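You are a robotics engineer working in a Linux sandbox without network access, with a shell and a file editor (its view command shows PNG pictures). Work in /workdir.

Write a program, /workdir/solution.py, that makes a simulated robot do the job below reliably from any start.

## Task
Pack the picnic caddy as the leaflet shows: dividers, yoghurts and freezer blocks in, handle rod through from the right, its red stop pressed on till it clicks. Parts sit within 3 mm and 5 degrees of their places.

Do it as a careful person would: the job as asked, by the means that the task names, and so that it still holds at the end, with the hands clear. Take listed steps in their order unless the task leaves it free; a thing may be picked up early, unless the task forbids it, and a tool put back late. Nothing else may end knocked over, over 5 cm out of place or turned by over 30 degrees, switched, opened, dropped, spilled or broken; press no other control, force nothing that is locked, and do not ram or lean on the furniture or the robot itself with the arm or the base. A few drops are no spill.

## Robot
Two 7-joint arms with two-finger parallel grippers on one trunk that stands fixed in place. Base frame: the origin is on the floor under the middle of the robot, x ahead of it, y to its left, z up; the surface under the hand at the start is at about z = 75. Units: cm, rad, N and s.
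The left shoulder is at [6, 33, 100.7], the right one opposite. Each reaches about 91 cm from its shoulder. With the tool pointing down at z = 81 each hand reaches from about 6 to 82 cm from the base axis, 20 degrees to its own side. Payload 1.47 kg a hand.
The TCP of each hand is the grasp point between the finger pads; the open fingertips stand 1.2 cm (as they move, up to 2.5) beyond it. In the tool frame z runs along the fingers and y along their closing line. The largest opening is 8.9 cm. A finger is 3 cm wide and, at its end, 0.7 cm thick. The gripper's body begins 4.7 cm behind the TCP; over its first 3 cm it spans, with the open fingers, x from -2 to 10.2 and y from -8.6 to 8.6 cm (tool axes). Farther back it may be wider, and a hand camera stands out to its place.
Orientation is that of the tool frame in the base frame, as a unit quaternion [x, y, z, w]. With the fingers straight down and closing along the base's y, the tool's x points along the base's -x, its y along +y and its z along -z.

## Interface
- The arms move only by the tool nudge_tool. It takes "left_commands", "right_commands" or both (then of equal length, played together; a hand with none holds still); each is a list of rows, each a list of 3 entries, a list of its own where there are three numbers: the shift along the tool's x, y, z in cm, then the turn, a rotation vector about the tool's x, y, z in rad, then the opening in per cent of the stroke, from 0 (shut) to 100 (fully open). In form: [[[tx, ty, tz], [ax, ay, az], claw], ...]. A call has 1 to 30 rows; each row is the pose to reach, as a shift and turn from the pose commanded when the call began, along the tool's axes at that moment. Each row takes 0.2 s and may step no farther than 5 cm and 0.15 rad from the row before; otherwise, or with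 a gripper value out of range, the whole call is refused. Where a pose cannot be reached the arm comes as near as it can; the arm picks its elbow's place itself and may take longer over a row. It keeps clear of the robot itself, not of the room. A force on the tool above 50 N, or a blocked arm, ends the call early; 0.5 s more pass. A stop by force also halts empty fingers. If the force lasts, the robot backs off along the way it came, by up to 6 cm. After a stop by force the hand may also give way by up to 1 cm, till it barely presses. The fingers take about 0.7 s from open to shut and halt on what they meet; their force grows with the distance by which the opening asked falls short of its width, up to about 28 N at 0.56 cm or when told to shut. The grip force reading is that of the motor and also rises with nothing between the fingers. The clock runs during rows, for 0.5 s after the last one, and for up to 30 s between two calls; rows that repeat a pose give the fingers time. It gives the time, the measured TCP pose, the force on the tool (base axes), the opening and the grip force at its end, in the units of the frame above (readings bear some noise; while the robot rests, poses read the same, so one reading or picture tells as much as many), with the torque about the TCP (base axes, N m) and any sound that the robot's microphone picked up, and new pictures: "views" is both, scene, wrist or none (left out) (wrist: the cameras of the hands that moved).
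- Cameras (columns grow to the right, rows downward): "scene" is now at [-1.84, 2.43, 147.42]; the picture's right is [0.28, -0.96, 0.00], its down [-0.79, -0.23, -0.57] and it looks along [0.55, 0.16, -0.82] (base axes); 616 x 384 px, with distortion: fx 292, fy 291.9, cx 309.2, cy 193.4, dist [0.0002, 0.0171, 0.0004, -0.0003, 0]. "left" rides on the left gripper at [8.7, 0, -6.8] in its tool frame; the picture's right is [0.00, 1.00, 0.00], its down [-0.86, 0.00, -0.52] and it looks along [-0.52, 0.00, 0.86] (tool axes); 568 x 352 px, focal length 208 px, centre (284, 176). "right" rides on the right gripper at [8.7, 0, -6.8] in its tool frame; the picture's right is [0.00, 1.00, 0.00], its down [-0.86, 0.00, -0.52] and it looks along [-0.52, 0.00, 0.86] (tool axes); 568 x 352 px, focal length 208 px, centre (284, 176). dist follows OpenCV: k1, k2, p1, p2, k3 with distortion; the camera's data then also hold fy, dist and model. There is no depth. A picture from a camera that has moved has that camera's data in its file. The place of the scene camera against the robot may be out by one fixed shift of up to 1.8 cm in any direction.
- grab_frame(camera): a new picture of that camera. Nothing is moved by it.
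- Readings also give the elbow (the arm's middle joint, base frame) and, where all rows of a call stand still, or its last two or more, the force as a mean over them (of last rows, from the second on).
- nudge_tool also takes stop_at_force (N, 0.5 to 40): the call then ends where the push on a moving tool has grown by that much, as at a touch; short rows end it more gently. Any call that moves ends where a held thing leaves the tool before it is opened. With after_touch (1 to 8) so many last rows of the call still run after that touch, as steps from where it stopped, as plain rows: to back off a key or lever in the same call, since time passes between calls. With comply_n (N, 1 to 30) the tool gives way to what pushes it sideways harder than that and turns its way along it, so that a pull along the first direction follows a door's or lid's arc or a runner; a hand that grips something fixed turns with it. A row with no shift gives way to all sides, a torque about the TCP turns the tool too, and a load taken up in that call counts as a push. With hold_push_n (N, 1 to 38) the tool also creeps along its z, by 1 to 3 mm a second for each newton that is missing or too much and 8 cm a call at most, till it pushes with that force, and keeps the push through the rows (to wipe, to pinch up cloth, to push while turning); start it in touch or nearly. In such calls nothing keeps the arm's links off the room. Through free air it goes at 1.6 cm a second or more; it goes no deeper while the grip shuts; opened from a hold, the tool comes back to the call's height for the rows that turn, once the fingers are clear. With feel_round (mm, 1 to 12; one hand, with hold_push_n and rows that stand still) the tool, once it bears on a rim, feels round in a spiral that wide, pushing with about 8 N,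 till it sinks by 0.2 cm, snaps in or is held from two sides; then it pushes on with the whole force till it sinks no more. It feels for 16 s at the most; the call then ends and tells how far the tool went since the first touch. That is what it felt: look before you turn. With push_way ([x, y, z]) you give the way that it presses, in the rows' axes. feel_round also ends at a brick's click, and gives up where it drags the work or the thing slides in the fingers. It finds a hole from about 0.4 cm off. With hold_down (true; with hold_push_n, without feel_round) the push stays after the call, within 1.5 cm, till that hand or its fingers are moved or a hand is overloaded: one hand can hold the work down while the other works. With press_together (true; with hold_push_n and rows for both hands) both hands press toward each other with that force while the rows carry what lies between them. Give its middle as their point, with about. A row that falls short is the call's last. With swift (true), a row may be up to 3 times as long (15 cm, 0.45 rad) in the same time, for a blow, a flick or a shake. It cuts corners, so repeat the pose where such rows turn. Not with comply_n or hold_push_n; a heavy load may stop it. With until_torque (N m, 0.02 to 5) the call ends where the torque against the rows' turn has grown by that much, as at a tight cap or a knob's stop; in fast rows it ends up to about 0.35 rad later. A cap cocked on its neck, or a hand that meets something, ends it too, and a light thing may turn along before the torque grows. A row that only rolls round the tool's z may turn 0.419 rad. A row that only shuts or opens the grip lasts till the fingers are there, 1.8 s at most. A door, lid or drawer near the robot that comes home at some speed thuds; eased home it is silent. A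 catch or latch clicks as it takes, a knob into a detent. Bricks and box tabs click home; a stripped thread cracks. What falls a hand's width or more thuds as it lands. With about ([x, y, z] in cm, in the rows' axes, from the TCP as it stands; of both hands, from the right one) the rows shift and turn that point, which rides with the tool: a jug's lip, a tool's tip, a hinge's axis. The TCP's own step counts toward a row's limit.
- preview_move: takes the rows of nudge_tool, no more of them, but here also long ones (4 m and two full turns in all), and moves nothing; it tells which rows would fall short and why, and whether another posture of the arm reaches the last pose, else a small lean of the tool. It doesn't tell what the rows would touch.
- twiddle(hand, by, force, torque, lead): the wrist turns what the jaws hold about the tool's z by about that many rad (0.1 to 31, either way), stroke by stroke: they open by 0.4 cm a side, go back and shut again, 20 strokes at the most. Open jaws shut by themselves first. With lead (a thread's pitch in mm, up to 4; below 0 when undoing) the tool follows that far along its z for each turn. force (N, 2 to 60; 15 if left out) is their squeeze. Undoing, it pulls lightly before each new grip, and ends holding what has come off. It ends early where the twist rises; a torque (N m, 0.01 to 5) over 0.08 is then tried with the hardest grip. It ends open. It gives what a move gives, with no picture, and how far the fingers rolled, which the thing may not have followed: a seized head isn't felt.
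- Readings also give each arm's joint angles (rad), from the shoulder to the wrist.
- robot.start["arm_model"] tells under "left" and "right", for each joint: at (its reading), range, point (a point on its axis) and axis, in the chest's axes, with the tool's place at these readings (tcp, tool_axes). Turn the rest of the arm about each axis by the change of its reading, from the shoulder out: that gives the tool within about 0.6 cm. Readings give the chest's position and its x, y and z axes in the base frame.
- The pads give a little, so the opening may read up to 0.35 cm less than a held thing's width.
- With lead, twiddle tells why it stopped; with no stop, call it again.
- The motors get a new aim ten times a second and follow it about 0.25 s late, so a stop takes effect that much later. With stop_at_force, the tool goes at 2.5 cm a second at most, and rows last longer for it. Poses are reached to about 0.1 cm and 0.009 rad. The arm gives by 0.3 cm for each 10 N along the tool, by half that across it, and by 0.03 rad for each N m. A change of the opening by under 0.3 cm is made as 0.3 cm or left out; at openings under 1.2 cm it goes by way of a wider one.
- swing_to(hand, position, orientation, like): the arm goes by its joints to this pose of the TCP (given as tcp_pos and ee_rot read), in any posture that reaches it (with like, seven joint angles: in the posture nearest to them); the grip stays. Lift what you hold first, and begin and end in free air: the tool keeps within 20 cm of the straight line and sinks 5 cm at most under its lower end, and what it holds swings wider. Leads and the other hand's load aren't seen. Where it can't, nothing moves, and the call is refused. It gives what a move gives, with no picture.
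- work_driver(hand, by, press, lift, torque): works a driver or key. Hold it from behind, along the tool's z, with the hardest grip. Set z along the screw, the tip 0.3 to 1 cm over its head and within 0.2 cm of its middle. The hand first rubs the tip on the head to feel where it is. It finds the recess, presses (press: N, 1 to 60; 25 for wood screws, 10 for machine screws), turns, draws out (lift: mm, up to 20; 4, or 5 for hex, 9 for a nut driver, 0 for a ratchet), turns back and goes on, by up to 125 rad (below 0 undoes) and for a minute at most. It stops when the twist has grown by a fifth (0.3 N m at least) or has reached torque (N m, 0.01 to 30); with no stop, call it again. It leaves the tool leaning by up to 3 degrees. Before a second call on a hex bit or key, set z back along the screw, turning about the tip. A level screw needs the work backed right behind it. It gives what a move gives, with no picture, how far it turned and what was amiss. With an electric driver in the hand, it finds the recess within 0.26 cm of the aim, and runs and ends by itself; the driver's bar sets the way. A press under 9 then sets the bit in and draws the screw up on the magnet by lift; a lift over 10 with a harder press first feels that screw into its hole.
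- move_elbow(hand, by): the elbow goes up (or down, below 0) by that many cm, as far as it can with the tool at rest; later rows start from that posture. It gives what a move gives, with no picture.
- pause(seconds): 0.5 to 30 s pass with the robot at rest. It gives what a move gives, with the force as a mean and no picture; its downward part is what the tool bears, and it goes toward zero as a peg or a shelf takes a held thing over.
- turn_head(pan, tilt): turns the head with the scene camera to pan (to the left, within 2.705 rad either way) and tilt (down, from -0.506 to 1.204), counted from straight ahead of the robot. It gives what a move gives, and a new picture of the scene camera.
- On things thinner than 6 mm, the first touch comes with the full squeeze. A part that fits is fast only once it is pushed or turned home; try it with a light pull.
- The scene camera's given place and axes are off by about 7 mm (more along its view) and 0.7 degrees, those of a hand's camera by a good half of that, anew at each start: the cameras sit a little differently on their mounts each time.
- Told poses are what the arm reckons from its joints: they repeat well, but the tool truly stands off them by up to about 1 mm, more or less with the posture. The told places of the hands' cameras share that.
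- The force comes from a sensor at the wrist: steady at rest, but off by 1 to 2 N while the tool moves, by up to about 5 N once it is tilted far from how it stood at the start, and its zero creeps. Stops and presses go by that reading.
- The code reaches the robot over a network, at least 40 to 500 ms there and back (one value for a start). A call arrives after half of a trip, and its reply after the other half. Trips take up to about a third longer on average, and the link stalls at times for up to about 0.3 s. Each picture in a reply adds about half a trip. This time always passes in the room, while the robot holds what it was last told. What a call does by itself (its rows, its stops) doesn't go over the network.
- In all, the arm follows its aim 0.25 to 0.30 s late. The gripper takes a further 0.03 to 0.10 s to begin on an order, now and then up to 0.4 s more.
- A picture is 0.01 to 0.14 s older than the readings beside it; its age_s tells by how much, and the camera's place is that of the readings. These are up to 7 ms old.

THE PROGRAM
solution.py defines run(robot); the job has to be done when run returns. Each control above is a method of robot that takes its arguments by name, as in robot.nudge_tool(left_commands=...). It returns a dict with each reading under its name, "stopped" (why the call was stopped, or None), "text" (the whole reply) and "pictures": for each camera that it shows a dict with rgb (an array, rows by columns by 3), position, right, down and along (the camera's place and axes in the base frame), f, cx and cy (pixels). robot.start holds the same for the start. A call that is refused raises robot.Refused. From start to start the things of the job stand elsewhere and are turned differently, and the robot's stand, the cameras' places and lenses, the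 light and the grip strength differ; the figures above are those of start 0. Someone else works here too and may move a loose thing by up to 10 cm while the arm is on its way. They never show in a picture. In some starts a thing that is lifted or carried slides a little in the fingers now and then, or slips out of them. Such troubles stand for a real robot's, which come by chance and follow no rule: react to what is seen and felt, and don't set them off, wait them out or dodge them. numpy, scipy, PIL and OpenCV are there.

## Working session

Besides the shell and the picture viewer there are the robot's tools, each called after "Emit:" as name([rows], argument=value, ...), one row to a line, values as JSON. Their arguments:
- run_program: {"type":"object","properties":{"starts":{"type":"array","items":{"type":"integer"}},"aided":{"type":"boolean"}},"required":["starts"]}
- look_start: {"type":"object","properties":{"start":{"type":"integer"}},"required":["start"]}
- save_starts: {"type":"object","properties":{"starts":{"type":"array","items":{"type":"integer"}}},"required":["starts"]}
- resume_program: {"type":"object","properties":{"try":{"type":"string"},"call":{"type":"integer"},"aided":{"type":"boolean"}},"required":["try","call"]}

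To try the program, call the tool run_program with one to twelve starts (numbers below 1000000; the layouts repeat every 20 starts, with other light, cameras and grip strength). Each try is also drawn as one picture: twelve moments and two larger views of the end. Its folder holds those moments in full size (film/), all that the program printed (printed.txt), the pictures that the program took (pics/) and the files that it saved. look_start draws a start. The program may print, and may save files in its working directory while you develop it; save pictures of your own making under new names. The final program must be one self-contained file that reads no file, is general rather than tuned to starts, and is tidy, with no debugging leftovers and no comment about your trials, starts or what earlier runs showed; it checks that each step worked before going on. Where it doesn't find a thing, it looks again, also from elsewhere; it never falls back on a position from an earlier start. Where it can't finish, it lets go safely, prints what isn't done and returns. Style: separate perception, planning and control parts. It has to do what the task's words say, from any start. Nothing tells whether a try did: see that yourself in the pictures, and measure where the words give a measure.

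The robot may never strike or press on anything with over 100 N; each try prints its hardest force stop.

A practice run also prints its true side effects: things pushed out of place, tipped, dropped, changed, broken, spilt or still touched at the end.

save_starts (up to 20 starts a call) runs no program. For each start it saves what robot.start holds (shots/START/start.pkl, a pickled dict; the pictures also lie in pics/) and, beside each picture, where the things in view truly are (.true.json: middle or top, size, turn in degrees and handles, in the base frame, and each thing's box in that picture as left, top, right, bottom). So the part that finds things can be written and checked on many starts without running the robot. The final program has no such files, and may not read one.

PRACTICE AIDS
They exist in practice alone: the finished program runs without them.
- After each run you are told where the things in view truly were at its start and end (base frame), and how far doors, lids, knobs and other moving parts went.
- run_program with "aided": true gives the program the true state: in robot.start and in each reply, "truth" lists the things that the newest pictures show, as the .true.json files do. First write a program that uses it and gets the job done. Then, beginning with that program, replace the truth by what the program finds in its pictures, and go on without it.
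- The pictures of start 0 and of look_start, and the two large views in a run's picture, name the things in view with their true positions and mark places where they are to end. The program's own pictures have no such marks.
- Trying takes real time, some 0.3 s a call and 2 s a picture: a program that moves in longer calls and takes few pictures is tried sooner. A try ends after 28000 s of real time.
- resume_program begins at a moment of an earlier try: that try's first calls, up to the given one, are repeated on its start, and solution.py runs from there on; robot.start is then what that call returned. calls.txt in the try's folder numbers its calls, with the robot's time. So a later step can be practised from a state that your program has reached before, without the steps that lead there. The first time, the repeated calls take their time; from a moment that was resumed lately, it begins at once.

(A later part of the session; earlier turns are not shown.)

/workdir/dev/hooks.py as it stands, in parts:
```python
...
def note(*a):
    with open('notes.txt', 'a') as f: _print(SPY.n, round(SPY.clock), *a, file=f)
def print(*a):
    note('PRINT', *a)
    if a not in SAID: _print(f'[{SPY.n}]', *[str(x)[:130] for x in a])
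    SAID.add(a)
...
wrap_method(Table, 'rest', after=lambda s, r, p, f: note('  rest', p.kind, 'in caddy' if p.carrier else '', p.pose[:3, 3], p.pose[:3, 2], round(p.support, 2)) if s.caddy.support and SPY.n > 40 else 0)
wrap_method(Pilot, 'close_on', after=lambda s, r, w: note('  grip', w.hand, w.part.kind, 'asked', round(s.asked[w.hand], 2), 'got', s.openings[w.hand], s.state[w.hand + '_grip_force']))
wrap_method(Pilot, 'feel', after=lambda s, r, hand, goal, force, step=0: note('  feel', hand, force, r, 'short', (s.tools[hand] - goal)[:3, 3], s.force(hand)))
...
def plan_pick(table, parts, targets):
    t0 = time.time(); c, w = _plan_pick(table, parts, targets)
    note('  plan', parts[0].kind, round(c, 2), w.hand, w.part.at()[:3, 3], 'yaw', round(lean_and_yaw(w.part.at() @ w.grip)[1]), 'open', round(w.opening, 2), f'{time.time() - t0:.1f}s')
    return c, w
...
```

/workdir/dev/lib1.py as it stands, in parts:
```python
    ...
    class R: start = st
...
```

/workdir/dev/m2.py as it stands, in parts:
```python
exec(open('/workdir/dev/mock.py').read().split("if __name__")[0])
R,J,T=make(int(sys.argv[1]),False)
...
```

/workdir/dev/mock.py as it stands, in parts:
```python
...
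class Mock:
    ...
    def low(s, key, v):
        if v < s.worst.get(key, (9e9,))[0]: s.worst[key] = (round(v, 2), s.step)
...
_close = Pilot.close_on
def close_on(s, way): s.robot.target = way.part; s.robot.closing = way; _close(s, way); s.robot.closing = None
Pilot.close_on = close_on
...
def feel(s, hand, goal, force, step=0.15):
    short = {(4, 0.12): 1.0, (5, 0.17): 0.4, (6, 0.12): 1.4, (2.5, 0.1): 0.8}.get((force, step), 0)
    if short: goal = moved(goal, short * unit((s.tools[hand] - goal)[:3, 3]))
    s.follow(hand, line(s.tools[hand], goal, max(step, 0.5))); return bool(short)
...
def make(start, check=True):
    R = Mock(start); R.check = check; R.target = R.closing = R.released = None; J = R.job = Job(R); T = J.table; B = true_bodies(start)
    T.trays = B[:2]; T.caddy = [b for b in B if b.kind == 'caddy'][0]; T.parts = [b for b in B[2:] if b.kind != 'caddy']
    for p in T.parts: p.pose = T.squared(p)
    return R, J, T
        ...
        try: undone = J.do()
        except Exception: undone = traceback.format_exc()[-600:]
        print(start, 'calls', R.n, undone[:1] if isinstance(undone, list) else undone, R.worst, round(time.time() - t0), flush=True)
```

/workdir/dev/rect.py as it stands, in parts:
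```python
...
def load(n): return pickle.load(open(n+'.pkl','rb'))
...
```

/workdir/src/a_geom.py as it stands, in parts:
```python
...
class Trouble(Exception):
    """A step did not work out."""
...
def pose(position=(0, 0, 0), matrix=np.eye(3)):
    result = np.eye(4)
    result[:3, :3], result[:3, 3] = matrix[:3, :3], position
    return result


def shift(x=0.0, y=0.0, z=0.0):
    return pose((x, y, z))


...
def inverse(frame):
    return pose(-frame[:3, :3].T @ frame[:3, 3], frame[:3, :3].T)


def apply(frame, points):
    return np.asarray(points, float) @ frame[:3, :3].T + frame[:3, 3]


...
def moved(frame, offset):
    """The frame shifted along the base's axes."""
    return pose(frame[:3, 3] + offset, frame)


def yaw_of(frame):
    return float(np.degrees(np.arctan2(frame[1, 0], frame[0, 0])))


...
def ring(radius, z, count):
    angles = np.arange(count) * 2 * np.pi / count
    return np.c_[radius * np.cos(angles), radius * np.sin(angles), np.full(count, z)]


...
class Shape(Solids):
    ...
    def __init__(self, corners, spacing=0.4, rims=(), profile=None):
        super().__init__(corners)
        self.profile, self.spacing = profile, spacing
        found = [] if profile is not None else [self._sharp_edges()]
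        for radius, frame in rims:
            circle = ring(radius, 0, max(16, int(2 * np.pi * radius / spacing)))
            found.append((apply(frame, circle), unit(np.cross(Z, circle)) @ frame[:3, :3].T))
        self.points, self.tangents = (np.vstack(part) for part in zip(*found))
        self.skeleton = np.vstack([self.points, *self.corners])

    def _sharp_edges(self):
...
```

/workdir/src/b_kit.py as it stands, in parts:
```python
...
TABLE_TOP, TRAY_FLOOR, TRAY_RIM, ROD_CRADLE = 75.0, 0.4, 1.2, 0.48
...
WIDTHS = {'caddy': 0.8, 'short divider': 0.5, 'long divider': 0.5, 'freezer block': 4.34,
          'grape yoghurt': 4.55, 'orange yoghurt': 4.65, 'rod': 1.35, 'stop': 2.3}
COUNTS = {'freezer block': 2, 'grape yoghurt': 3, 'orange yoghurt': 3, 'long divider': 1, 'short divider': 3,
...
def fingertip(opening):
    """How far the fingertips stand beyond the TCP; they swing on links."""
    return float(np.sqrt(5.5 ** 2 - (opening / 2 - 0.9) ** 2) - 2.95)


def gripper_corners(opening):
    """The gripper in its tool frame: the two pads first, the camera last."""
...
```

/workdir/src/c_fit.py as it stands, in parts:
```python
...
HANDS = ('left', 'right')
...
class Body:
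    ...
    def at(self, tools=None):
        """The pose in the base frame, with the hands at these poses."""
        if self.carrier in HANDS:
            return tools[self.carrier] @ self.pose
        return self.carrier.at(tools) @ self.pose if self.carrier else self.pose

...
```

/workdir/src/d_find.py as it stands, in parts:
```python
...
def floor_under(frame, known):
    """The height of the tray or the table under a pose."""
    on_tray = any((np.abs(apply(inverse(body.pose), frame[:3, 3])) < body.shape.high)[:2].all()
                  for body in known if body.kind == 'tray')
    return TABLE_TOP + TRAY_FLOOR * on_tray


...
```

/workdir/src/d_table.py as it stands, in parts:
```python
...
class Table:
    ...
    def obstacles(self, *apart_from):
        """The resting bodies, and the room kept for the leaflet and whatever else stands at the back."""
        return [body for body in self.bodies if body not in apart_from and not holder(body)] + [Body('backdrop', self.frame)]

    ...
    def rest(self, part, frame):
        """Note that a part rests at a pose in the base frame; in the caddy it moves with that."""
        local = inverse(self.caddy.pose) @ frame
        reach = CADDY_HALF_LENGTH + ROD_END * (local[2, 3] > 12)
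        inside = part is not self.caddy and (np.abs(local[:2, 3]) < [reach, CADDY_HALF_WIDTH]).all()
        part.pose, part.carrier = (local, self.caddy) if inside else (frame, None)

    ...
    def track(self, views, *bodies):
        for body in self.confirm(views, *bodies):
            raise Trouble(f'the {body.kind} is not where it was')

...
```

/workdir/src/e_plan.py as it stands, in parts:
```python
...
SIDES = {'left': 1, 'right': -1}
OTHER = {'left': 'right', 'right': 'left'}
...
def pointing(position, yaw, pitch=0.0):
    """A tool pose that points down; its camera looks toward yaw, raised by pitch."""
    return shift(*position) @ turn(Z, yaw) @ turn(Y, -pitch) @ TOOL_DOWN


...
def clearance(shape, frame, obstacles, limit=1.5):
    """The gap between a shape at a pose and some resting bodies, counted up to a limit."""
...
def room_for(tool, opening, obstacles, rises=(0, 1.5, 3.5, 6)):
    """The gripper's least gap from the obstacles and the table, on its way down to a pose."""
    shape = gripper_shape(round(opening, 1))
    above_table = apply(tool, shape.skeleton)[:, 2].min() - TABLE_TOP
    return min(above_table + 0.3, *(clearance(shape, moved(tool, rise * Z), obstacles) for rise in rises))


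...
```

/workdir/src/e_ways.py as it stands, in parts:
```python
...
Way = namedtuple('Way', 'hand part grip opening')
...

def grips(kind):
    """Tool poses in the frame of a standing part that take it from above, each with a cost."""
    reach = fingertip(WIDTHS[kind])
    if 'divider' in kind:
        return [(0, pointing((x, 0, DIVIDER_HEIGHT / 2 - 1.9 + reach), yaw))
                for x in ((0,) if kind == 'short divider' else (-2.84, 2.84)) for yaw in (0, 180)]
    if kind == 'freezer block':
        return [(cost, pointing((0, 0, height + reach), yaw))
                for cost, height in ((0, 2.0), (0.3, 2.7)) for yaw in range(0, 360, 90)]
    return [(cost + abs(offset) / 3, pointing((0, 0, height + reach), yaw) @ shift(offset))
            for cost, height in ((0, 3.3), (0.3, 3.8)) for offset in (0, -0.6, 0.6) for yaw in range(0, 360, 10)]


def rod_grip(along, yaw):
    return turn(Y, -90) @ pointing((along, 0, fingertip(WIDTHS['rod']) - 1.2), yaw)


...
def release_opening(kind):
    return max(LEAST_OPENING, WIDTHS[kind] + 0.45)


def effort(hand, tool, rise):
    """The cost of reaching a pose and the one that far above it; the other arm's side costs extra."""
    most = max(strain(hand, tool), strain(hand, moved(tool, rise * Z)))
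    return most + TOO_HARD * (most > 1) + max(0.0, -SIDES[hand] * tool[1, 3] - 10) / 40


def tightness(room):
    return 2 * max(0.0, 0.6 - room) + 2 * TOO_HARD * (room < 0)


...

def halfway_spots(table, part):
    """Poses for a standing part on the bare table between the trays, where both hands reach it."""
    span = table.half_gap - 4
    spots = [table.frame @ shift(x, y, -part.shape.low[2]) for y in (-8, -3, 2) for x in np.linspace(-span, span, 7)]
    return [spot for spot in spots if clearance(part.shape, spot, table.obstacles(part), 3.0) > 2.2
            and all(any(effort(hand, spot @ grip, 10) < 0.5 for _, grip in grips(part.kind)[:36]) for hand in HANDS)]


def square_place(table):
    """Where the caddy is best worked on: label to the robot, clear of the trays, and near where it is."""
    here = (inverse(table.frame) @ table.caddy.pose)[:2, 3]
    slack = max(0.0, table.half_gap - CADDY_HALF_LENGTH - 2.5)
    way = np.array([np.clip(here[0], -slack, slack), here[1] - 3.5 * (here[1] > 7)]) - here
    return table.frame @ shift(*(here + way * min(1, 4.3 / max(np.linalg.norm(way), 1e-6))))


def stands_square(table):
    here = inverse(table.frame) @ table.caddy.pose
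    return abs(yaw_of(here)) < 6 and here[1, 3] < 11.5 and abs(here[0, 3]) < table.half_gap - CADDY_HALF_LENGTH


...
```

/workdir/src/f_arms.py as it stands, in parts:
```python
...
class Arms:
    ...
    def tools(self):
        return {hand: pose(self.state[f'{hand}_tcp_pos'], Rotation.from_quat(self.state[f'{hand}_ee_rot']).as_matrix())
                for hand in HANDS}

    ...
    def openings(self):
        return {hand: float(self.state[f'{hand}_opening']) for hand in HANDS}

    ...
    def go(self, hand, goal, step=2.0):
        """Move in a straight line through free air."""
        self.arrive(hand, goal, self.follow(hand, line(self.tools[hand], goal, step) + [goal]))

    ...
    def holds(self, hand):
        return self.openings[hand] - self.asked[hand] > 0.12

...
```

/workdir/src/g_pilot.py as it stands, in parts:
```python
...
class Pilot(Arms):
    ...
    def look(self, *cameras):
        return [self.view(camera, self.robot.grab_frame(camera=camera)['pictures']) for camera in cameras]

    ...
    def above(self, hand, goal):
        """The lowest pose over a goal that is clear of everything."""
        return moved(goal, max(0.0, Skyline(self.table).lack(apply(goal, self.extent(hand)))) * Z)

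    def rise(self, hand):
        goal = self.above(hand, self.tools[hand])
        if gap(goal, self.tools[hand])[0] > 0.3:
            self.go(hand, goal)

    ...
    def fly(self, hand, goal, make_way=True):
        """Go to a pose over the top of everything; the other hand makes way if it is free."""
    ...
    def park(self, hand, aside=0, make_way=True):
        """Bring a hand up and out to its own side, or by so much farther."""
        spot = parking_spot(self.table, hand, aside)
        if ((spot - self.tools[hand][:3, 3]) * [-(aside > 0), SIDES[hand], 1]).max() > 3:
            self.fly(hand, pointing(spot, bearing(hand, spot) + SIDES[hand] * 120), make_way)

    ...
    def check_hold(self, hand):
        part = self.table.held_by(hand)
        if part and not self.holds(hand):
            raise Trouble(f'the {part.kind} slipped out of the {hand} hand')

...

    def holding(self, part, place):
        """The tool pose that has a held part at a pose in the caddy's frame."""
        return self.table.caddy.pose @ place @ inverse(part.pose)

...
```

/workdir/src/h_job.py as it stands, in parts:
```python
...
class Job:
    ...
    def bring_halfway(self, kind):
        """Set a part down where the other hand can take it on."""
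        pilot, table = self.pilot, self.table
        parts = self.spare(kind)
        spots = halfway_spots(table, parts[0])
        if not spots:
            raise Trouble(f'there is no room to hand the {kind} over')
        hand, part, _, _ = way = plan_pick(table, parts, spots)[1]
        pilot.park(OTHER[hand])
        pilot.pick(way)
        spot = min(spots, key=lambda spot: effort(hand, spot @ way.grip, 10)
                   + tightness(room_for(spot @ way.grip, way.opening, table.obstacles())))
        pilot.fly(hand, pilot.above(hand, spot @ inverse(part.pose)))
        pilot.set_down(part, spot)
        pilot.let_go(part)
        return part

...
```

```bash
cd /workdir && awk '$1>=228 && $1<=275' runs/020_start29/notes.txt | cut -c1-200 | grep -v 'push on the tool'; awk '$1>=233 && $1<=238' runs/020_start29/log.txt | cut -c1-200; grep -h 'left the tool' runs/020_start29/notes.txt | head -1
```

```text
232 462   see l | orange yoghurt s0.97 d0.12/0.1 err[ 0.08  0.05 -0.01] tilt 0
234 465   feel left 7 False short [ 0.02 -0.02 -0.05] [0.  0.1 0.3]
235 467   grip left orange yoghurt asked 4.32 got 4.71 16.7
237 470    ! nudge_tool stopped in row 4 (left hand): the held thing left the tool; the commanded pose is now the measured one | heard: None
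237 470 PRINT put in the orange yoghurt: the left hand fell short by 36.8 cm (stopped in row 4 (left hand): the held thing left the tool; the commanded pose is now the measured one)
237 470 RECOVER
237 470 FORGET orange yoghurt [39.75 -6.56 91.55]
240 470   see s+l+r | caddy s1.00 d0.03/0.2 err[0.05 0.12 0.09] tilt 0
240 470   see s+l+r | freezer block s0.94 d0.09/0.3 err[0.03 0.02 0.09] tilt 0 | freezer block s0.96 d0.05/0.2 err[0.04 0.06 0.06] tilt 0 | grape yoghurt s0.00? d0.00/0.0 err[ 0.05 -0.02  0.07] tilt 0
249 493   see r+r+r+r | caddy s0.99 d0.06/0.1 err[0.03 0.18 0.09] tilt 0
249 493   see r+r+r+r | freezer block s0.97 d0.02/0.7 err[0.01 0.07 0.1 ] tilt 0 | freezer block s0.92 d0.11/1.1 err[-0.07  0.05  0.07] tilt 0 | grape yoghurt s0.91? d0.05/0.0 err[0.09 0.03 0.07] tilt
249 493   rest orange yoghurt  [39.7  -6.69 80.31] [-0. -0.  1.] 0.98
249 493   plan orange yoghurt 0.59 left [39.72  1.09 80.3 ] yaw 50 open 6.35 2.0s
254 509   see l | orange yoghurt s1.00 d0.08/0.0 err[ 0.08  0.04 -0.  ] tilt 0
256 512   feel left 7 False short [0.05 0.02 0.03] [-0.3  0.2  0.5]
257 514   grip left orange yoghurt asked 4.32 got 4.71 19.0
260 519   see l | caddy s0.95 d0.09/0.1 err[0.02 0.1  0.08] tilt 0 | orange yoghurt@l s0.95 d0.04/0.1 err[-0.01 -0.01 -0.  ] tilt 0
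263 528   feel left 5 False short [-0.06 -0.05  0.05] [ 0.1  0.3 -0.8]
264 531   feel left 4 True short [ 0.01 -0.03  0.97] [-0.2  0.1  0.3]
264 531   rest orange yoghurt in caddy [-8.52 -2.84  5.6 ] [-0.  0.  1.] 0.95
267 534   see l | caddy s0.87 d0.05/0.1 err[0.04 0.06 0.07] tilt 0 | orange yoghurt s1.00 d0.17/0.0 err[-0.05 -0.1   0.06] tilt 0
267 534 STEP put in the orange yoghurt
267 534   plan orange yoghurt 0.67 left [39.7  -6.69 80.31] yaw 90 open 6.35 1.8s
271 542   see l | orange yoghurt s0.99 d0.07/0.1 err[0.05 0.06 0.01] tilt 0
273 545   feel left 7 False short [-0.02  0.03  0.02] [0.  0.4 0.2]
274 546   grip left orange yoghurt asked 4.32 got 4.65 17.2
233 nudge_tool 462.6 {} ('L', 2, [39.28, -6.96, 88.43], [16.7, 25.6, 127.5], -1.272, 6.36, [0.0, -0.2, 0.6]) 
234 nudge_tool 464.6 {'stop_at_force': 7} ('L', 7, [39.32, -7.04, 85.9], [17.7, 25.11, 126.9], -1.251, 6.36, [0.0, 0.1, 0.3]) 
235 nudge_tool 466.6 {} ('L', 2, [39.3, -7.06, 86.01], [17.6, 25.1, 126.9], -1.243, 4.71, [-0.6, 0.3, 3.1]) 
236 nudge_tool 468.2 {} ('L', 5, [39.33, -7.07, 88.44], [16.69, 25.61, 127.51], -1.262, 4.71, [-0.1, -0.2, -0.6]) 
237 nudge_tool 469.5 {} ('L', 16, [39.39, -7.06, 97.27], [14.3, 26.71, 128.58], -1.312, 4.32, [-0.3, -0.2, 0.2]) STOP
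237 470    ! nudge_tool stopped in row 4 (left hand): the held thing left the tool; the commanded pose is now the measured one | heard: None
```

```bash
cd /workdir && awk '$1>=231 && $1<=281 || $1>=291 && $1<=345' runs/020_start27/notes.txt | grep -E 'rest|plan|FORGET|STEP|PRINT|grip' | cut -c1-150; python - <<'E'
import pickle,glob
last=None
for f in sorted(glob.glob('runs/020_start27/v0[23]*.pkl')):
    d=pickle.load(open(f,'rb')); 
    g=[(t['centre'],t['tilt']) for t in d['truth'] if 'grape' in t['name'] and 'sealed' in t['name'] and (t['tilt']>5 or t['centre'][2]<80.1)]
    if g and g!=last: print(f[-8:-4],g)
    last=g or last
E
```

```text
231 511 PRINT put in the grape yoghurt: the left hand fell short by 12.9 cm (stopped in row 7 (left hand): the held thing left the tool; the commanded
231 511 FORGET grape yoghurt [49.27  7.23 91.49]
266 592   plan grape yoghurt 6.03 right [ 53.54 -23.57  80.29] yaw -90 open 6.25 1.7s
266 592   plan grape yoghurt 0.0 right [ 53.54 -23.57  80.29] yaw -150 open 6.25 3.2s
274 618   grip right grape yoghurt asked 4.22 got 4.51 7.5
279 633   rest grape yoghurt  [41.13  6.88 79.9 ] [ 0. -0.  1.] 0.91
281 636   plan grape yoghurt 0.68 left [41.13  6.88 79.9 ] yaw -90 open 6.25 1.4s
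291 659 PRINT put in the grape yoghurt: the left hand fell short by 20.8 cm (stopped in row 4 (left hand): the held thing left the tool; the commanded
291 659 FORGET grape yoghurt [41.35  6.91 91.36]
302 678   rest grape yoghurt  [41.12  6.99 79.9 ] [-0.  0.  1.] 0.91
326 741   plan grape yoghurt 0.61 left [41.09  7.23 79.9 ] yaw -90 open 6.25 1.3s
336 769   grip left grape yoghurt asked 4.22 got 4.43 7.1
342 784   rest grape yoghurt in caddy [2.84 2.84 5.6 ] [-0.  0.  1.] 0.85
345 787 STEP put in the grape yoghurt
0226 [([41.2, 6.9, 79.9], 0)]
0232 [([28.5, 14.6, 2.8], 84)]
0233 [([35.3, 13.2, 2.3], 88)]
0286 [([41.2, 7.0, 79.9], 0)]
0292 [([42.9, 8.7, 2.3], 88), ([41.1, 7.0, 79.9], 0)]
0339 [([42.9, 8.7, 2.3], 88)]
```

View /workdir/runs/020_start27/film.png

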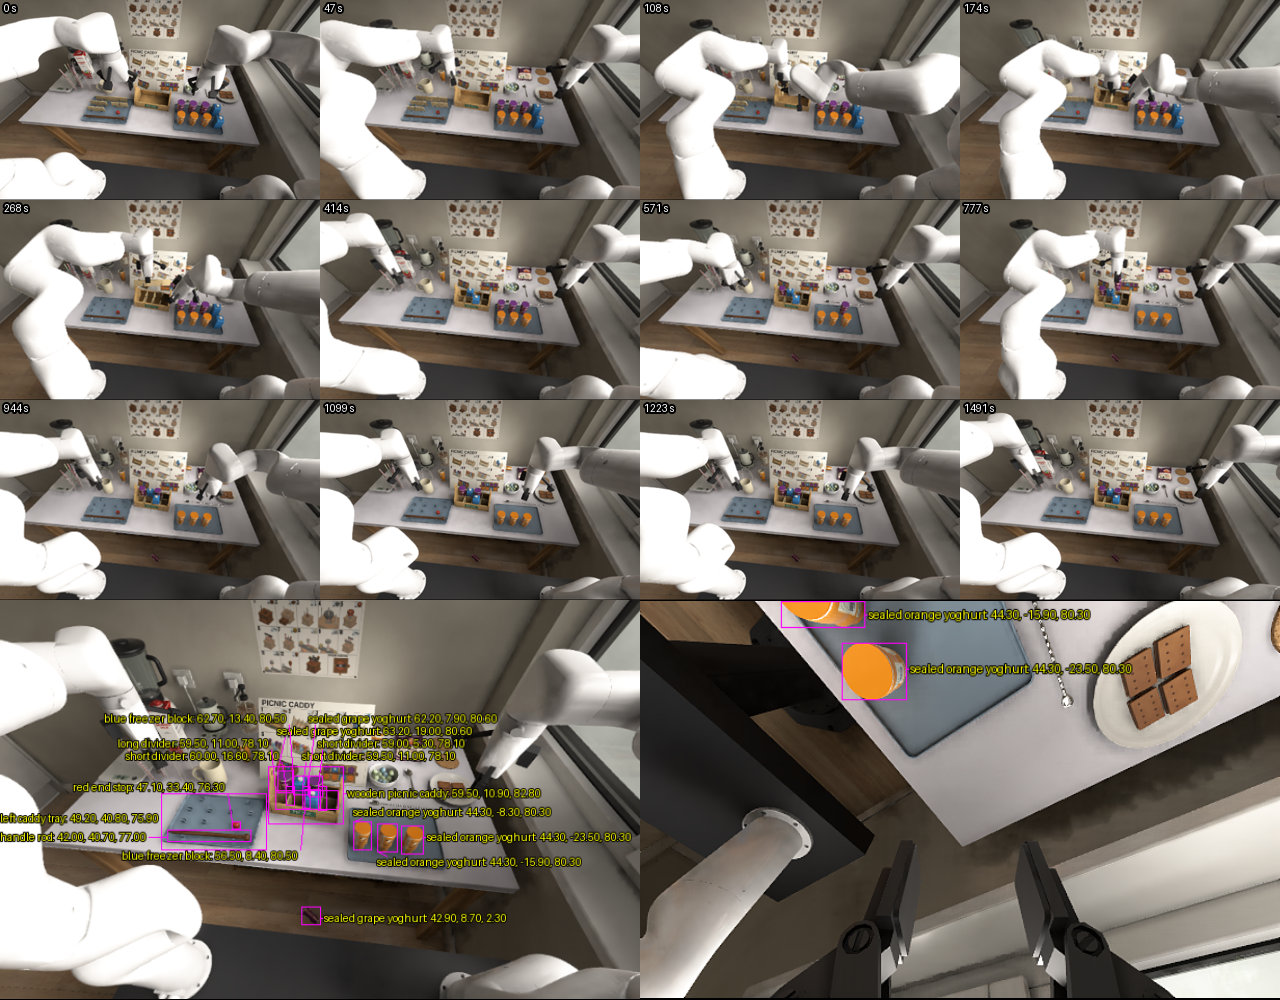

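```bash
cd /workdir && grep -h '  grip ' runs/01[89]*/notes.txt runs/020*/notes.txt | awk '{k=$5; f=$NF; g=$(NF-1); n[k]++; if(!(k in lo)||f<lo[k])lo[k]=f; if(f>hi[k])hi[k]=f; if(!(k in gl)||g<gl[k])gl[k]=g; if(g>gh[k])gh[k]=g} END{for(k in n)print k,n[k],"force",lo[k],hi[k],"got",gl[k],gh[k]}'
python - <<'E'
p='src/e_ways.py'; s=open(p).read()
old=s[s.index("def grips(kind)"):s.index("def rod_grip")]
new='''def grips(kind):
    """Tool poses in the frame of a standing part that take it from above; a shallow one costs more."""
    reach = fingertip(WIDTHS[kind])
    if 'divider' in kind:
        return [(cost, pointing((x, 0, height + reach), yaw)) for cost, height in ((0, -0.7), (0.6, 0.5))
                for x in ((0,) if kind == 'short divider' else (-2.84, 2.84)) for yaw in (0, 180)]
    if kind == 'freezer block':
        return [(cost, pointing((0, 0, height + reach), yaw))
                for cost, height in ((0, 0.7), (0.6, 2.0), (0.9, 2.7)) for yaw in range(0, 360, 90)]
    return [(cost + abs(offset) / 3, pointing((0, 0, height + reach), yaw) @ shift(offset))
            for cost, height in ((0, 1.8), (0.4, 2.6), (0.9, 3.5)) for offset in (0, -0.6, 0.6) for yaw in range(0, 360, 10)]


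'''
s=s.replace(old,new)
old=s[s.index("def halfway_spots"):s.index("def square_place")]
new='''def halfway_spots(table, part):
    """Free poses for a standing part that both hands reach, each with a cost: on the right tray, or far from the table's edge."""
    span, up = table.half_gap - 4, -part.shape.low[2]
    spots = [(0.3 - y / 8, table.frame @ shift(x, y, up)) for y in (-8, -5, -2, 2) for x in np.linspace(-span, span, 7)]
    spots += [(0, table.trays[1].pose @ shift(x, y, up + TRAY_FLOOR)) for x in (-11.4, -7.6, -3.8) for y in (-4.6, 0, 4.6)]
    others = [body for body in table.obstacles(part) if body.kind != 'tray']
    return [(cost, spot) for cost, spot in spots if clearance(part.shape, spot, others, 3.0) > 2.2
            and all(any(effort(hand, spot @ grip, 10) < 0.7 for _, grip in grips(part.kind)[:36]) for hand in HANDS)]


'''
s=s.replace(old,new); open(p,'w').write(s)
p='src/b_kit.py'; s=open(p).read()
s=s.replace("'grape yoghurt': 4.55","'grape yoghurt': 4.48"); open(p,'w').write(s)
p='src/g_pilot.py'; s=open(p).read()
old=s[s.index("    def close_on"):s.index("    def holding")]
new='''    def close_on(self, way, out):
        """With the hand open before a part: go round it, from the given side, and grip it."""
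        hand, part, grip, opening = way
        goal, width = part.at(self.tools) @ grip, WIDTHS[part.kind]
        self.go(hand, moved(goal, (overreach(way, self.tools, out) + 0.7) * out))
        if self.feel(hand, goal, 7, 0.4):
            raise Trouble(f'the fingers met something on their way to the {part.kind}')
        if not width - 0.35 < self.grip(hand, width - 0.33 if 'yoghurt' in part.kind else 0) < width + 0.35 or not self.holds(hand):
            self.grip(hand, opening)
            raise Trouble(f'the {part.kind} is not between the fingers')
        frame = inverse(self.tools[hand]) @ part.at(self.tools)
        part.pose, part.carrier = moved(frame, -(frame @ grip)[1, 3] * Y), hand

    def pick(self, way, lift=2.5):
        hand, part, grip, opening = way
        self.rise(hand)
        self.grip(hand, opening)
        self.fly(hand, moved(part.at() @ grip, (overreach(way, self.tools, Z) + 1.8) * Z))
        self.table.track(self.look(hand), *filter(None, [part.carrier, part]))
        part.origin = part.at()
        self.close_on(way, Z)
        self.go(hand, moved(self.tools[hand], lift * Z), 0.8)
        self.check_hold(hand)

    def take_over(self, part, hand, grip):
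        """Take a part that the other hand holds; that one lets go and draws back."""
        giver, way = part.carrier, Way(hand, part, grip, WIDTHS[part.kind] + 1.9)
        goal = part.at(self.tools) @ grip
        self.grip(hand, way.opening)
        self.fly(hand, goal @ shift(z=-overreach(way, self.tools, -goal[:3, 2]) - 1.3))
        self.table.track(self.look(*HANDS), part)
        self.close_on(way, -goal[:3, 2])
        self.grip(giver, self.openings[giver] + 1.9)
        self.go(giver, self.tools[giver] @ shift(z=-4 if part.kind == 'rod' else -6))

    def let_go(self, part, opening=None, away=None):
        hand = part.carrier
        way = Way(hand, part, inverse(part.pose), opening or release_opening(part.kind))
        self.table.rest(part, part.at(self.tools))
        self.grip(hand, way.opening)
        self.go(hand, moved(self.tools[hand], (overreach(way, self.tools, Z) + 1.8) * Z if away is None else away), 1.0)

'''
s=s.replace(old,new); open(p,'w').write(s)
p='src/e_ways.py'; s=open(p).read()
s=s.replace('''def effort(hand''','''def overreach(way, tools, out):
    """How far the fingers of a grip lie beyond the part's near side, seen from a direction."""
    pads = apply(way.grip, np.vstack(gripper_corners(way.opening)[:2]))
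    points = way.part.shape.skeleton
    points = points[np.abs(apply(inverse(way.grip), points)[:, 0]) < 4]
    out = out @ way.part.at(tools)[:3, :3]
    return float((points @ out).max() - (pads @ out).min())


def effort(hand'''); open(p,'w').write(s)
p='src/h_job.py'; s=open(p).read()
old=s[s.index("        hand, part, _, _ = way = plan_pick(table, parts, spots)"):s.index("        pilot.fly(hand, pilot.above(hand, spot @ inverse")]
new='''        least = min(cost for cost, _ in spots)
        spots = [spot for cost, spot in spots if cost < least + 0.4]
        hand, part, _, _ = way = plan_pick(table, parts, spots, SIDES)[1]
        pilot.park(OTHER[hand])
        pilot.pick(way)
        spot = min(spots, key=lambda spot: effort(hand, spot @ way.grip, 10)
                   + tightness(room_for(spot @ way.grip, way.opening, table.obstacles())))
'''.replace(", SIDES)",")")
s=s.replace(old,new); open(p,'w').write(s)
p='dev/mock.py'; s=open(p).read()
s=s.replace("def close_on(s, way): s.robot.target = way.part; s.robot.closing = way; _close(s, way)","def close_on(s, way, out): s.robot.target = way.part; s.robot.closing = way; s.robot.grips.append(f'{way.part.kind[0]}{way.hand[0].upper()}{overreach(way, s.tools, out):.1f}' + '*' * (floor_under(way.part.at(s.tools), s.table.trays) == 75)); _close(s, way, out)")
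s=s.replace("R.check = check;","R.check = check; R.grips = [];").replace("round(time.time() - t0), flush","round(time.time() - t0), *R.grips, flush").replace("R.worst,","*[f'{k} {v[0]:.2f} {v[1][-9:]},' for k, v in R.worst.items()],")
open(p,'w').write(s)
p='dev/hooks.py'; s=open(p).read()
s=s.replace("after=lambda s, r, w: note('  grip'","after=lambda s, r, w, o: note('  grip'"); open(p,'w').write(s)
E
cat > dev/allmock.sh <<'E'
export OMP_NUM_THREADS=1 OPENBLAS_NUM_THREADS=1
cd /workdir; python dev/mock.py 0 1 2 3 4 5 6 7 8 9 > /tmp/mock_a.txt 2>&1 & python dev/mock.py 10 11 12 13 14 15 16 17 18 19 > /tmp/mock_b.txt 2>&1; wait; cat /tmp/mock_a.txt /tmp/mock_b.txt
E
bash dev/allmock.sh
```

```text
orange 42 force 16.3 19.2 got 4.64 4.74
rod 39 force 25.9 28.6 got 1.34 1.37
freezer 35 force 25.8 28.2 got 4.39 4.42
grape 54 force 5.0 9.6 got 4.35 4.53
long 14 force 25.0 26.8 got 0.47 0.49
short 42 force 24.4 27.1 got 0.47 0.53
caddy 8 force 25.8 28.3 got 0.79 0.81
stop 13 force 26.3 28.3 got 2.26 2.28
0 calls 203 ame, step)
                                                                  ~~~~^^^^^^^^^^^^^^^
  File "<string>", line 1669, in attempt
  File "<string>", line 1879, in put_rod
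  File "<string>", line 1904, in fetch_rod
  File "<string>", line 1579, in pick
  File "<string>", line 1250, in overreach
    return umr_maximum(a, axis, None, out, keepdims, initial, where)
ValueError: zero-size array to reduction operation maximum which has no identity
 gap 1.83 zer block, -strain -1.35 d the kit, room 0.08 e yoghurt, 23 cL2.8* sL3.1 sL3.1 sL3.1 lL3.1 fL3.9 fR3.9 gL2.8 gL2.8 gR2.8 oL2.8 oL2.8 oR2.8
1 calls 190 ame, step)
                                                                  ~~~~^^^^^^^^^^^^^^^
  File "<string>", line 1669, in attempt
  File "<string>", line 1879, in put_rod
  File "<string>", line 1904, in fetch_rod
  File "<string>", line 1579, in pick
  File "<string>", line 1250, in overreach
    return umr_maximum(a, axis, None, out, keepdims, initial, where)
ValueError: zero-size array to reduction operation maximum which has no identity
 gap 0.93 zer block, -strain -1.54 d the kit, room 0.06 e yoghurt, 22 sL3.1 sL3.1 sL3.1 lL3.1 fL3.9 fR3.9 gL2.8 gL2.8 gR2.8 oL2.8 oL2.8 oR2.8
2 calls 214 ame, step)
                                                                  ~~~~^^^^^^^^^^^^^^^
  File "<string>", line 1669, in attempt
  File "<string>", line 1879, in put_rod
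  File "<string>", line 1904, in fetch_rod
  File "<string>", line 1579, in pick
  File "<string>", line 1250, in overreach
    return umr_maximum(a, axis, None, out, keepdims, initial, where)
ValueError: zero-size array to reduction operation maximum which has no identity
 gap 1.19 e yoghurt, -strain -1.27 e yoghurt, room 0.08 e yoghurt, 29 sL3.1 sL3.1 sL3.1 lL3.1 fR3.9 fL3.9* fR3.9 gL2.8 gR2.8 gL2.8* gR2.8 oL2.8 oL2.8 oR2.8
3 calls 202 ame, step)
                                                                  ~~~~^^^^^^^^^^^^^^^
  File "<string>", line 1669, in attempt
  File "<string>", line 1879, in put_rod
  File "<string>", line 1904, in fetch_rod
  File "<string>", line 1579, in pick
  File "<string>", line 1250, in overreach
    return umr_maximum(a, axis, None, out, keepdims, initial, where)
ValueError: zero-size array to reduction operation maximum which has no identity
 gap 2.21 zer block, -strain -1.25 d the kit, room 0.08 e yoghurt, 22 cL2.8* sL3.1 sL3.1 sL3.1 lL3.1 fL3.9 fR3.9 gL2.8 gL2.8 gR2.8 oL2.8 oL2.8 oR2.8
4 calls 237 ame, step)
                                                                  ~~~~^^^^^^^^^^^^^^^
  File "<string>", line 1669, in attempt
  File "<string>", line 1879, in put_rod
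  File "<string>", line 1904, in fetch_rod
  File "<string>", line 1579, in pick
  File "<string>", line 1250, in overreach
    return umr_maximum(a, axis, None, out, keepdims, initial, where)
ValueError: zero-size array to reduction operation maximum which has no identity
 gap 0.78 t divider, -strain -0.79 e yoghurt, room 0.08 e yoghurt, 26 cL2.8* sL3.1 sL3.1 sL3.1 lL3.1 fR3.9 fL3.9* fR3.9 fL3.9* gL2.8 gL2.8 gR2.8 gL2.8 oL2.8 oL2.8 oL2.8
5 calls 190 ame, step)
                                                                  ~~~~^^^^^^^^^^^^^^^
  File "<string>", line 1669, in attempt
  File "<string>", line 1879, in put_rod
  File "<string>", line 1904, in fetch_rod
  File "<string>", line 1579, in pick
  File "<string>", line 1250, in overreach
    return umr_maximum(a, axis, None, out, keepdims, initial, where)
ValueError: zero-size array to reduction operation maximum which has no identity
 gap 1.67 t divider, -strain -1.12 d the kit, room 0.08 e yoghurt, 21 sL3.1 sL3.1 sL3.1 lL3.1 fR3.9 fR3.9 gR2.8 gR2.8 gR2.8 oL2.8 oR2.8 oR2.8
6 calls 200 ame, step)
                                                                  ~~~~^^^^^^^^^^^^^^^
  File "<string>", line 1669, in attempt
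  File "<string>", line 1879, in put_rod
  File "<string>", line 1904, in fetch_rod
  File "<string>", line 1579, in pick
  File "<string>", line 1250, in overreach
    return umr_maximum(a, axis, None, out, keepdims, initial, where)
ValueError: zero-size array to reduction operation maximum which has no identity
 gap 2.67 t divider, -strain -1.50 d the kit, room 0.08 e yoghurt, 21 cL2.8* sL3.1 sL3.1 sL3.1 lL3.1 fR3.9 fR3.9 gR2.8 gR2.8 gR2.8 oR2.8 oR2.8 oR2.8
7 calls 204 ame, step)
                                                                  ~~~~^^^^^^^^^^^^^^^
  File "<string>", line 1669, in attempt
  File "<string>", line 1879, in put_rod
  File "<string>", line 1904, in fetch_rod
  File "<string>", line 1579, in pick
  File "<string>", line 1250, in overreach
    return umr_maximum(a, axis, None, out, keepdims, initial, where)
ValueError: zero-size array to reduction operation maximum which has no identity
 gap 1.01 t divider, -strain -1.04 e yoghurt, room 0.08 e yoghurt, 20 sL3.1 sL3.1 sL3.1 lL3.1 fR3.9 fL3.9* fR3.9 gL2.8 gL2.8 gR2.8 oL2.8 oL2.8 oR2.8
8 calls 201 ame, step)
                                                                  ~~~~^^^^^^^^^^^^^^^
  File "<string>", line 1669, in attempt
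  File "<string>", line 1879, in put_rod
  File "<string>", line 1904, in fetch_rod
  File "<string>", line 1579, in pick
  File "<string>", line 1250, in overreach
    return umr_maximum(a, axis, None, out, keepdims, initial, where)
ValueError: zero-size array to reduction operation maximum which has no identity
 gap 4.33 t divider, -strain -0.88 d the kit, room 0.06 e yoghurt, 23 cL2.8* sL3.1 sL3.1 sL3.1 lL3.1 fR3.9 fR3.9 gL2.8 gR2.8 gR2.8 oL2.8 oR2.8 oR2.8
9 calls 192 ame, step)
                                                                  ~~~~^^^^^^^^^^^^^^^
  File "<string>", line 1669, in attempt
  File "<string>", line 1879, in put_rod
  File "<string>", line 1904, in fetch_rod
  File "<string>", line 1579, in pick
  File "<string>", line 1250, in overreach
    return umr_maximum(a, axis, None, out, keepdims, initial, where)
ValueError: zero-size array to reduction operation maximum which has no identity
 gap 1.31 t divider, -strain -1.20 d the kit, room 0.08 e yoghurt, 22 sL3.1 sL3.1 sL3.1 lL3.1 fL3.9 fR3.9 gL2.8 gL2.8 gL2.8 oL2.8 oL2.8 oL2.8
10 calls 200 ame, step)
                                                                  ~~~~^^^^^^^^^^^^^^^
  File "<string>", line 1669, in attempt
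  File "<string>", line 1879, in put_rod
  File "<string>", line 1904, in fetch_rod
  File "<string>", line 1579, in pick
  File "<string>", line 1250, in overreach
    return umr_maximum(a, axis, None, out, keepdims, initial, where)
ValueError: zero-size array to reduction operation maximum which has no identity
 gap 2.67 t divider, -strain -1.52 d the kit, room 0.06 e yoghurt, 22 cL2.8* sL3.1 sL3.1 sL3.1 lL3.1 fR3.9 fR3.9 gR2.8 gR2.8 gR2.8 oR2.8 oR2.8 oR2.8
11 calls 200 ame, step)
                                                                  ~~~~^^^^^^^^^^^^^^^
  File "<string>", line 1669, in attempt
  File "<string>", line 1879, in put_rod
  File "<string>", line 1904, in fetch_rod
  File "<string>", line 1579, in pick
  File "<string>", line 1250, in overreach
    return umr_maximum(a, axis, None, out, keepdims, initial, where)
ValueError: zero-size array to reduction operation maximum which has no identity
 gap 1.96 zer block, -strain -1.28 d the kit, room 0.08 e yoghurt, 22 cL2.8* sL3.1 sL3.1 sL3.1 lL3.1 fL3.9 fL3.9 gL2.8 gL2.8 gL2.8 oL2.8 oL2.8 oL2.8
12 calls 200 ame, step)
                                                                  ~~~~^^^^^^^^^^^^^^^
  File "<string>", line 1669, in attempt
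  File "<string>", line 1879, in put_rod
  File "<string>", line 1904, in fetch_rod
  File "<string>", line 1579, in pick
  File "<string>", line 1250, in overreach
    return umr_maximum(a, axis, None, out, keepdims, initial, where)
ValueError: zero-size array to reduction operation maximum which has no identity
 gap 1.66 t divider, -strain -1.08 d the kit, room 0.08 e yoghurt, 21 cL2.8* sL3.1 sL3.1 sL3.1 lL3.1 fR3.9 fR3.9 gL2.8 gR2.8 gR2.8 oL2.8 oR2.8 oR2.8
13 calls 189 ame, step)
                                                                  ~~~~^^^^^^^^^^^^^^^
  File "<string>", line 1669, in attempt
  File "<string>", line 1879, in put_rod
  File "<string>", line 1904, in fetch_rod
  File "<string>", line 1579, in pick
  File "<string>", line 1250, in overreach
    return umr_maximum(a, axis, None, out, keepdims, initial, where)
ValueError: zero-size array to reduction operation maximum which has no identity
 gap 1.66 t divider, -strain -0.78 d the kit, room 0.08 e yoghurt, 21 sL3.1 sL3.1 sL3.1 lL3.1 fR3.9 fR3.9 gL2.8 gR2.8 gR2.8 oL2.8 oR2.8 oR2.8
14 calls 189 ame, step)
                                                                  ~~~~^^^^^^^^^^^^^^^
  File "<string>", line 1669, in attempt
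  File "<string>", line 1879, in put_rod
  File "<string>", line 1904, in fetch_rod
  File "<string>", line 1579, in pick
  File "<string>", line 1250, in overreach
    return umr_maximum(a, axis, None, out, keepdims, initial, where)
ValueError: zero-size array to reduction operation maximum which has no identity
 gap 1.28 e yoghurt, -strain -1.12 d the kit, room 0.08 e yoghurt, 24 sL3.1 sL3.1 sL3.1 lL3.1 fR3.9 fR3.9 gL2.8 gR2.8 gR2.8 oL2.8 oL2.8 oL2.8
15 calls 215 ame, step)
                                                                  ~~~~^^^^^^^^^^^^^^^
  File "<string>", line 1669, in attempt
  File "<string>", line 1879, in put_rod
  File "<string>", line 1904, in fetch_rod
  File "<string>", line 1579, in pick
  File "<string>", line 1250, in overreach
    return umr_maximum(a, axis, None, out, keepdims, initial, where)
ValueError: zero-size array to reduction operation maximum which has no identity
 gap 2.68 t divider, -strain -1.26 d the kit, room 0.08 e yoghurt, 26 sL3.1 sL3.1 sL3.1 lL3.1 fR3.9 fL3.9* fR3.9 gL2.8 gR2.8 gL2.8* gR2.8 oL2.8 oL2.8 oR2.8
16 calls 196 ame, step)
                                                                  ~~~~^^^^^^^^^^^^^^^
  File "<string>", line 1669, in attempt
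  File "<string>", line 1879, in put_rod
  File "<string>", line 1904, in fetch_rod
  File "<string>", line 1579, in pick
  File "<string>", line 1250, in overreach
    return umr_maximum(a, axis, None, out, keepdims, initial, where)
ValueError: zero-size array to reduction operation maximum which has no identity
 gap 3.23 e yoghurt, -strain -1.01 d the kit, room 0.08 e yoghurt, 24 cL2.8* sL3.1 sL3.1 sL3.1 lL3.1 fR4.0 fR3.9 gL2.8 gR2.8 gR2.8 oL2.8 oL2.8 oL2.8
17 calls 201 ame, step)
                                                                  ~~~~^^^^^^^^^^^^^^^
  File "<string>", line 1669, in attempt
  File "<string>", line 1879, in put_rod
  File "<string>", line 1904, in fetch_rod
  File "<string>", line 1579, in pick
  File "<string>", line 1250, in overreach
    return umr_maximum(a, axis, None, out, keepdims, initial, where)
ValueError: zero-size array to reduction operation maximum which has no identity
 gap 1.66 t divider, -strain -1.10 d the kit, room 0.08 e yoghurt, 23 cL2.8* sL3.1 sL3.1 sL3.1 lL3.1 fR3.9 fR3.9 gL2.8 gR2.8 gR2.8 oL2.8 oR2.8 oR2.8
18 calls 217 ame, step)
                                                                  ~~~~^^^^^^^^^^^^^^^
  File "<string>", line 1669, in attempt
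  File "<string>", line 1879, in put_rod
  File "<string>", line 1904, in fetch_rod
  File "<string>", line 1579, in pick
  File "<string>", line 1250, in overreach
    return umr_maximum(a, axis, None, out, keepdims, initial, where)
ValueError: zero-size array to reduction operation maximum which has no identity
 gap 1.66 t divider, -strain -1.26 d the kit, room 0.08 e yoghurt, 23 cL2.8* sL3.1 sL3.1 sL3.1 lL3.1 fR3.9 fL3.9* fR3.9 gL2.8 gL2.8 gR2.8 oL2.8 oL2.8 oR2.8
19 calls 201 ame, step)
                                                                  ~~~~^^^^^^^^^^^^^^^
  File "<string>", line 1669, in attempt
  File "<string>", line 1879, in put_rod
  File "<string>", line 1904, in fetch_rod
  File "<string>", line 1579, in pick
  File "<string>", line 1250, in overreach
    return umr_maximum(a, axis, None, out, keepdims, initial, where)
ValueError: zero-size array to reduction operation maximum which has no identity
 gap 1.67 t divider, -strain -1.11 d the kit, room 0.06 e yoghurt, 22 cL2.8* sL3.1 sL3.1 sL3.1 lL3.1 fR3.9 fR3.9 gL2.8 gR2.8 gR2.8 oL2.8 oR2.8 oR2.8
```

```bash
cd /workdir && python - <<'E'
p='src/a_geom.py'; s=open(p).read()
s=s.replace('''        self.skeleton = np.vstack([self.points, *self.corners])
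''','''        hoops = [ring(radius, z, 8) for a, b in zip(profile or [], (profile or [])[1:])
                 for radius, z in np.linspace(a, b, 2 + int((b[1] - a[1]) / 1.2))[1:-1]]
        self.skeleton = np.vstack([self.points, *self.corners, *hoops])
''')
open(p,'w').write(s)
p='src/e_ways.py'; s=open(p).read()
s=s.replace('''    return abs(yaw_of(here)) < 6 and here[1, 3] < 11.5 and''','''    far = here[1, 3] > (7 if table.caddy.pose[0, 3] > 56 else 11.5)
    return abs(yaw_of(here)) < 6 and not far and''')
s=s.replace("here[1] - 3.5 * (here[1] > 7)","here[1] - 4.0 * (here[1] > 7)")
open(p,'w').write(s)
p='dev/mock.py'; s=open(p).read()
s=s.replace("traceback.format_exc()[-600:]","traceback.format_exc()[-250:]").replace("'*' * (floor_under(way.part.at(s.tools), s.table.trays) == 75)","f'*{(inverse(s.table.frame) @ way.part.at(s.tools))[1, 3]:.0f}' * (floor_under(way.part.at(s.tools), s.table.trays) == 75)").replace("{overreach(way, s.tools, out):.1f}","")
s=s.replace("f'{k} {v[0]:.2f} {v[1][-9:]},'","f'{k} {v[0]:.2f} {v[1][-6:]},'")
open(p,'w').write(s)
E
bash dev/allmock.sh | cut -c1-200 | head -40
```

```text
0 calls 277 [] gap 1.83  block, -strain -1.35 he kit, room -0.05 top on, 28 cL*6 sL sL sL lL fL fR gL gL gR oL oL oR rL rR*2 rL*6 sL
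1 calls 264 [] gap 0.93  block, -strain -1.54 he kit, room -0.05 top on, 26 sL sL sL lL fL fR gL gL gR oL oL oR rL rR*4 rL*8 sL
2 calls 289 [] gap 1.75 he rod, -strain -1.02 oghurt, room -0.05 top on, 27 cL*7 sL sL sL lL fR fL*-8 fR gL gR gR oL oR oR rL rR*-1 rL*3 sL
3 calls 276 [] gap 2.21  block, -strain -1.25 he kit, room -0.05 top on, 26 cL*9 sL sL sL lL fL fR gL gL gR oL oL oR rL rR*1 rL*5 sL
4 calls 313 [] gap 0.78 ivider, -strain -0.79 oghurt, room -0.05 top on, 31 cL*5 sL sL sL lL fR fL*-8 fR fL*-8 gL gL gR gL oL oL oL rL rR*1 rL*5 sL
5 calls 268 [] gap 1.23 he rod, -strain -1.12 he kit, room -0.05 top on, 27 sL sL sL lL fR fR gR gR gR oL oR oR rL rR*6 rL*10 sL
6 calls 276 [] gap 2.67 ivider, -strain -1.50 he kit, room -0.05 top on, 26 cL*13 sL sL sL lL fR fR gR gR gR oR oR oR rL rR*5 rL*9 sL
7 calls 292 [] gap 1.23 he rod, -strain -0.89 he kit, room -0.05 top on, 26 cL*11 sL sL sL lL fR fL*-8 fR gL gR gR oL oL oR rL rR*3 rL*7 sL
8 calls 275 [] gap 2.71 he rod, -strain -0.88 he kit, room -0.05 top on, 28 cL*6 sL sL sL lL fR fR gL gR gR oL oR oR rL rR*2 rL*6 sL
9 calls 268 [] gap 1.31 ivider, -strain -1.20 he kit, room -0.05 top on, 26 sL sL sL lL fL fR gL gL gL oL oL oL rL rR*6 rL*10 sL
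10 calls 275 [] gap 1.75 he rod, -strain -1.52 he kit, room -0.05 top on, 26 cL*6 sL sL sL lL fR fR gR gR gR oR oR oR rL rR*2 rL*6 sL
11 calls 276 [] gap 1.96  block, -strain -1.28 he kit, room -0.05 top on, 26 cL*9 sL sL sL lL fL fL gL gL gL oL oL oL rL rR*1 rL*5 sL
12 calls 279 [] gap 1.23 he rod, -strain -1.08 he kit, room -0.05 top on, 25 cL*12 sL sL sL lL fR fR gL gR gR oL oR oR rL rR*4 rL*8 sL
13 calls 266 [] gap 1.66 ivider, -strain -0.78 he kit, room -0.05 top on, 25 sL sL sL lL fR fR gL gR gR oL oR oR rL rR*5 rL*9 sL
14 calls 258 [] gap 1.28 oghurt, -strain -1.12 he kit, room -0.05 top on, 29 sL sL sL lL fR fR gL gR gR oL oL oL rR rL*7 sL
15 calls 293 [] gap 1.23 he rod, -strain -1.26 he kit, room -0.05 top on, 30 sL sL sL lL fR fL*-8 fR gL gR gL*-8 gR oL oL oR rL rR*1 rL*5 sL
16 calls 272 [] gap 2.27 he rod, -strain -1.01 he kit, room -0.05 top on, 29 cL*8 sL sL sL lL fR fR gL gR gR oL oL oL rL rR*0 rL*4 sL
17 calls 279 [] gap 1.23 he rod, -strain -1.10 he kit, room -0.05 top on, 28 cL*10 sL sL sL lL fR fR gL gR gR oL oR oR rL rR*2 rL*6 sL
18 calls 291 [] gap 1.66 ivider, -strain -1.26 he kit, room -0.05 top on, 28 cL*7 sL sL sL lL fR fL*-8 fR gL gL gR oL oL oR rL rR*-1 rL*3 sL
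19 calls 279 [] gap 1.23 he rod, -strain -1.11 he kit, room -0.05 top on, 27 cL*7 sL sL sL lL fR fR gL gR gR oL oR oR rL rR*3 rL*7 sL
```

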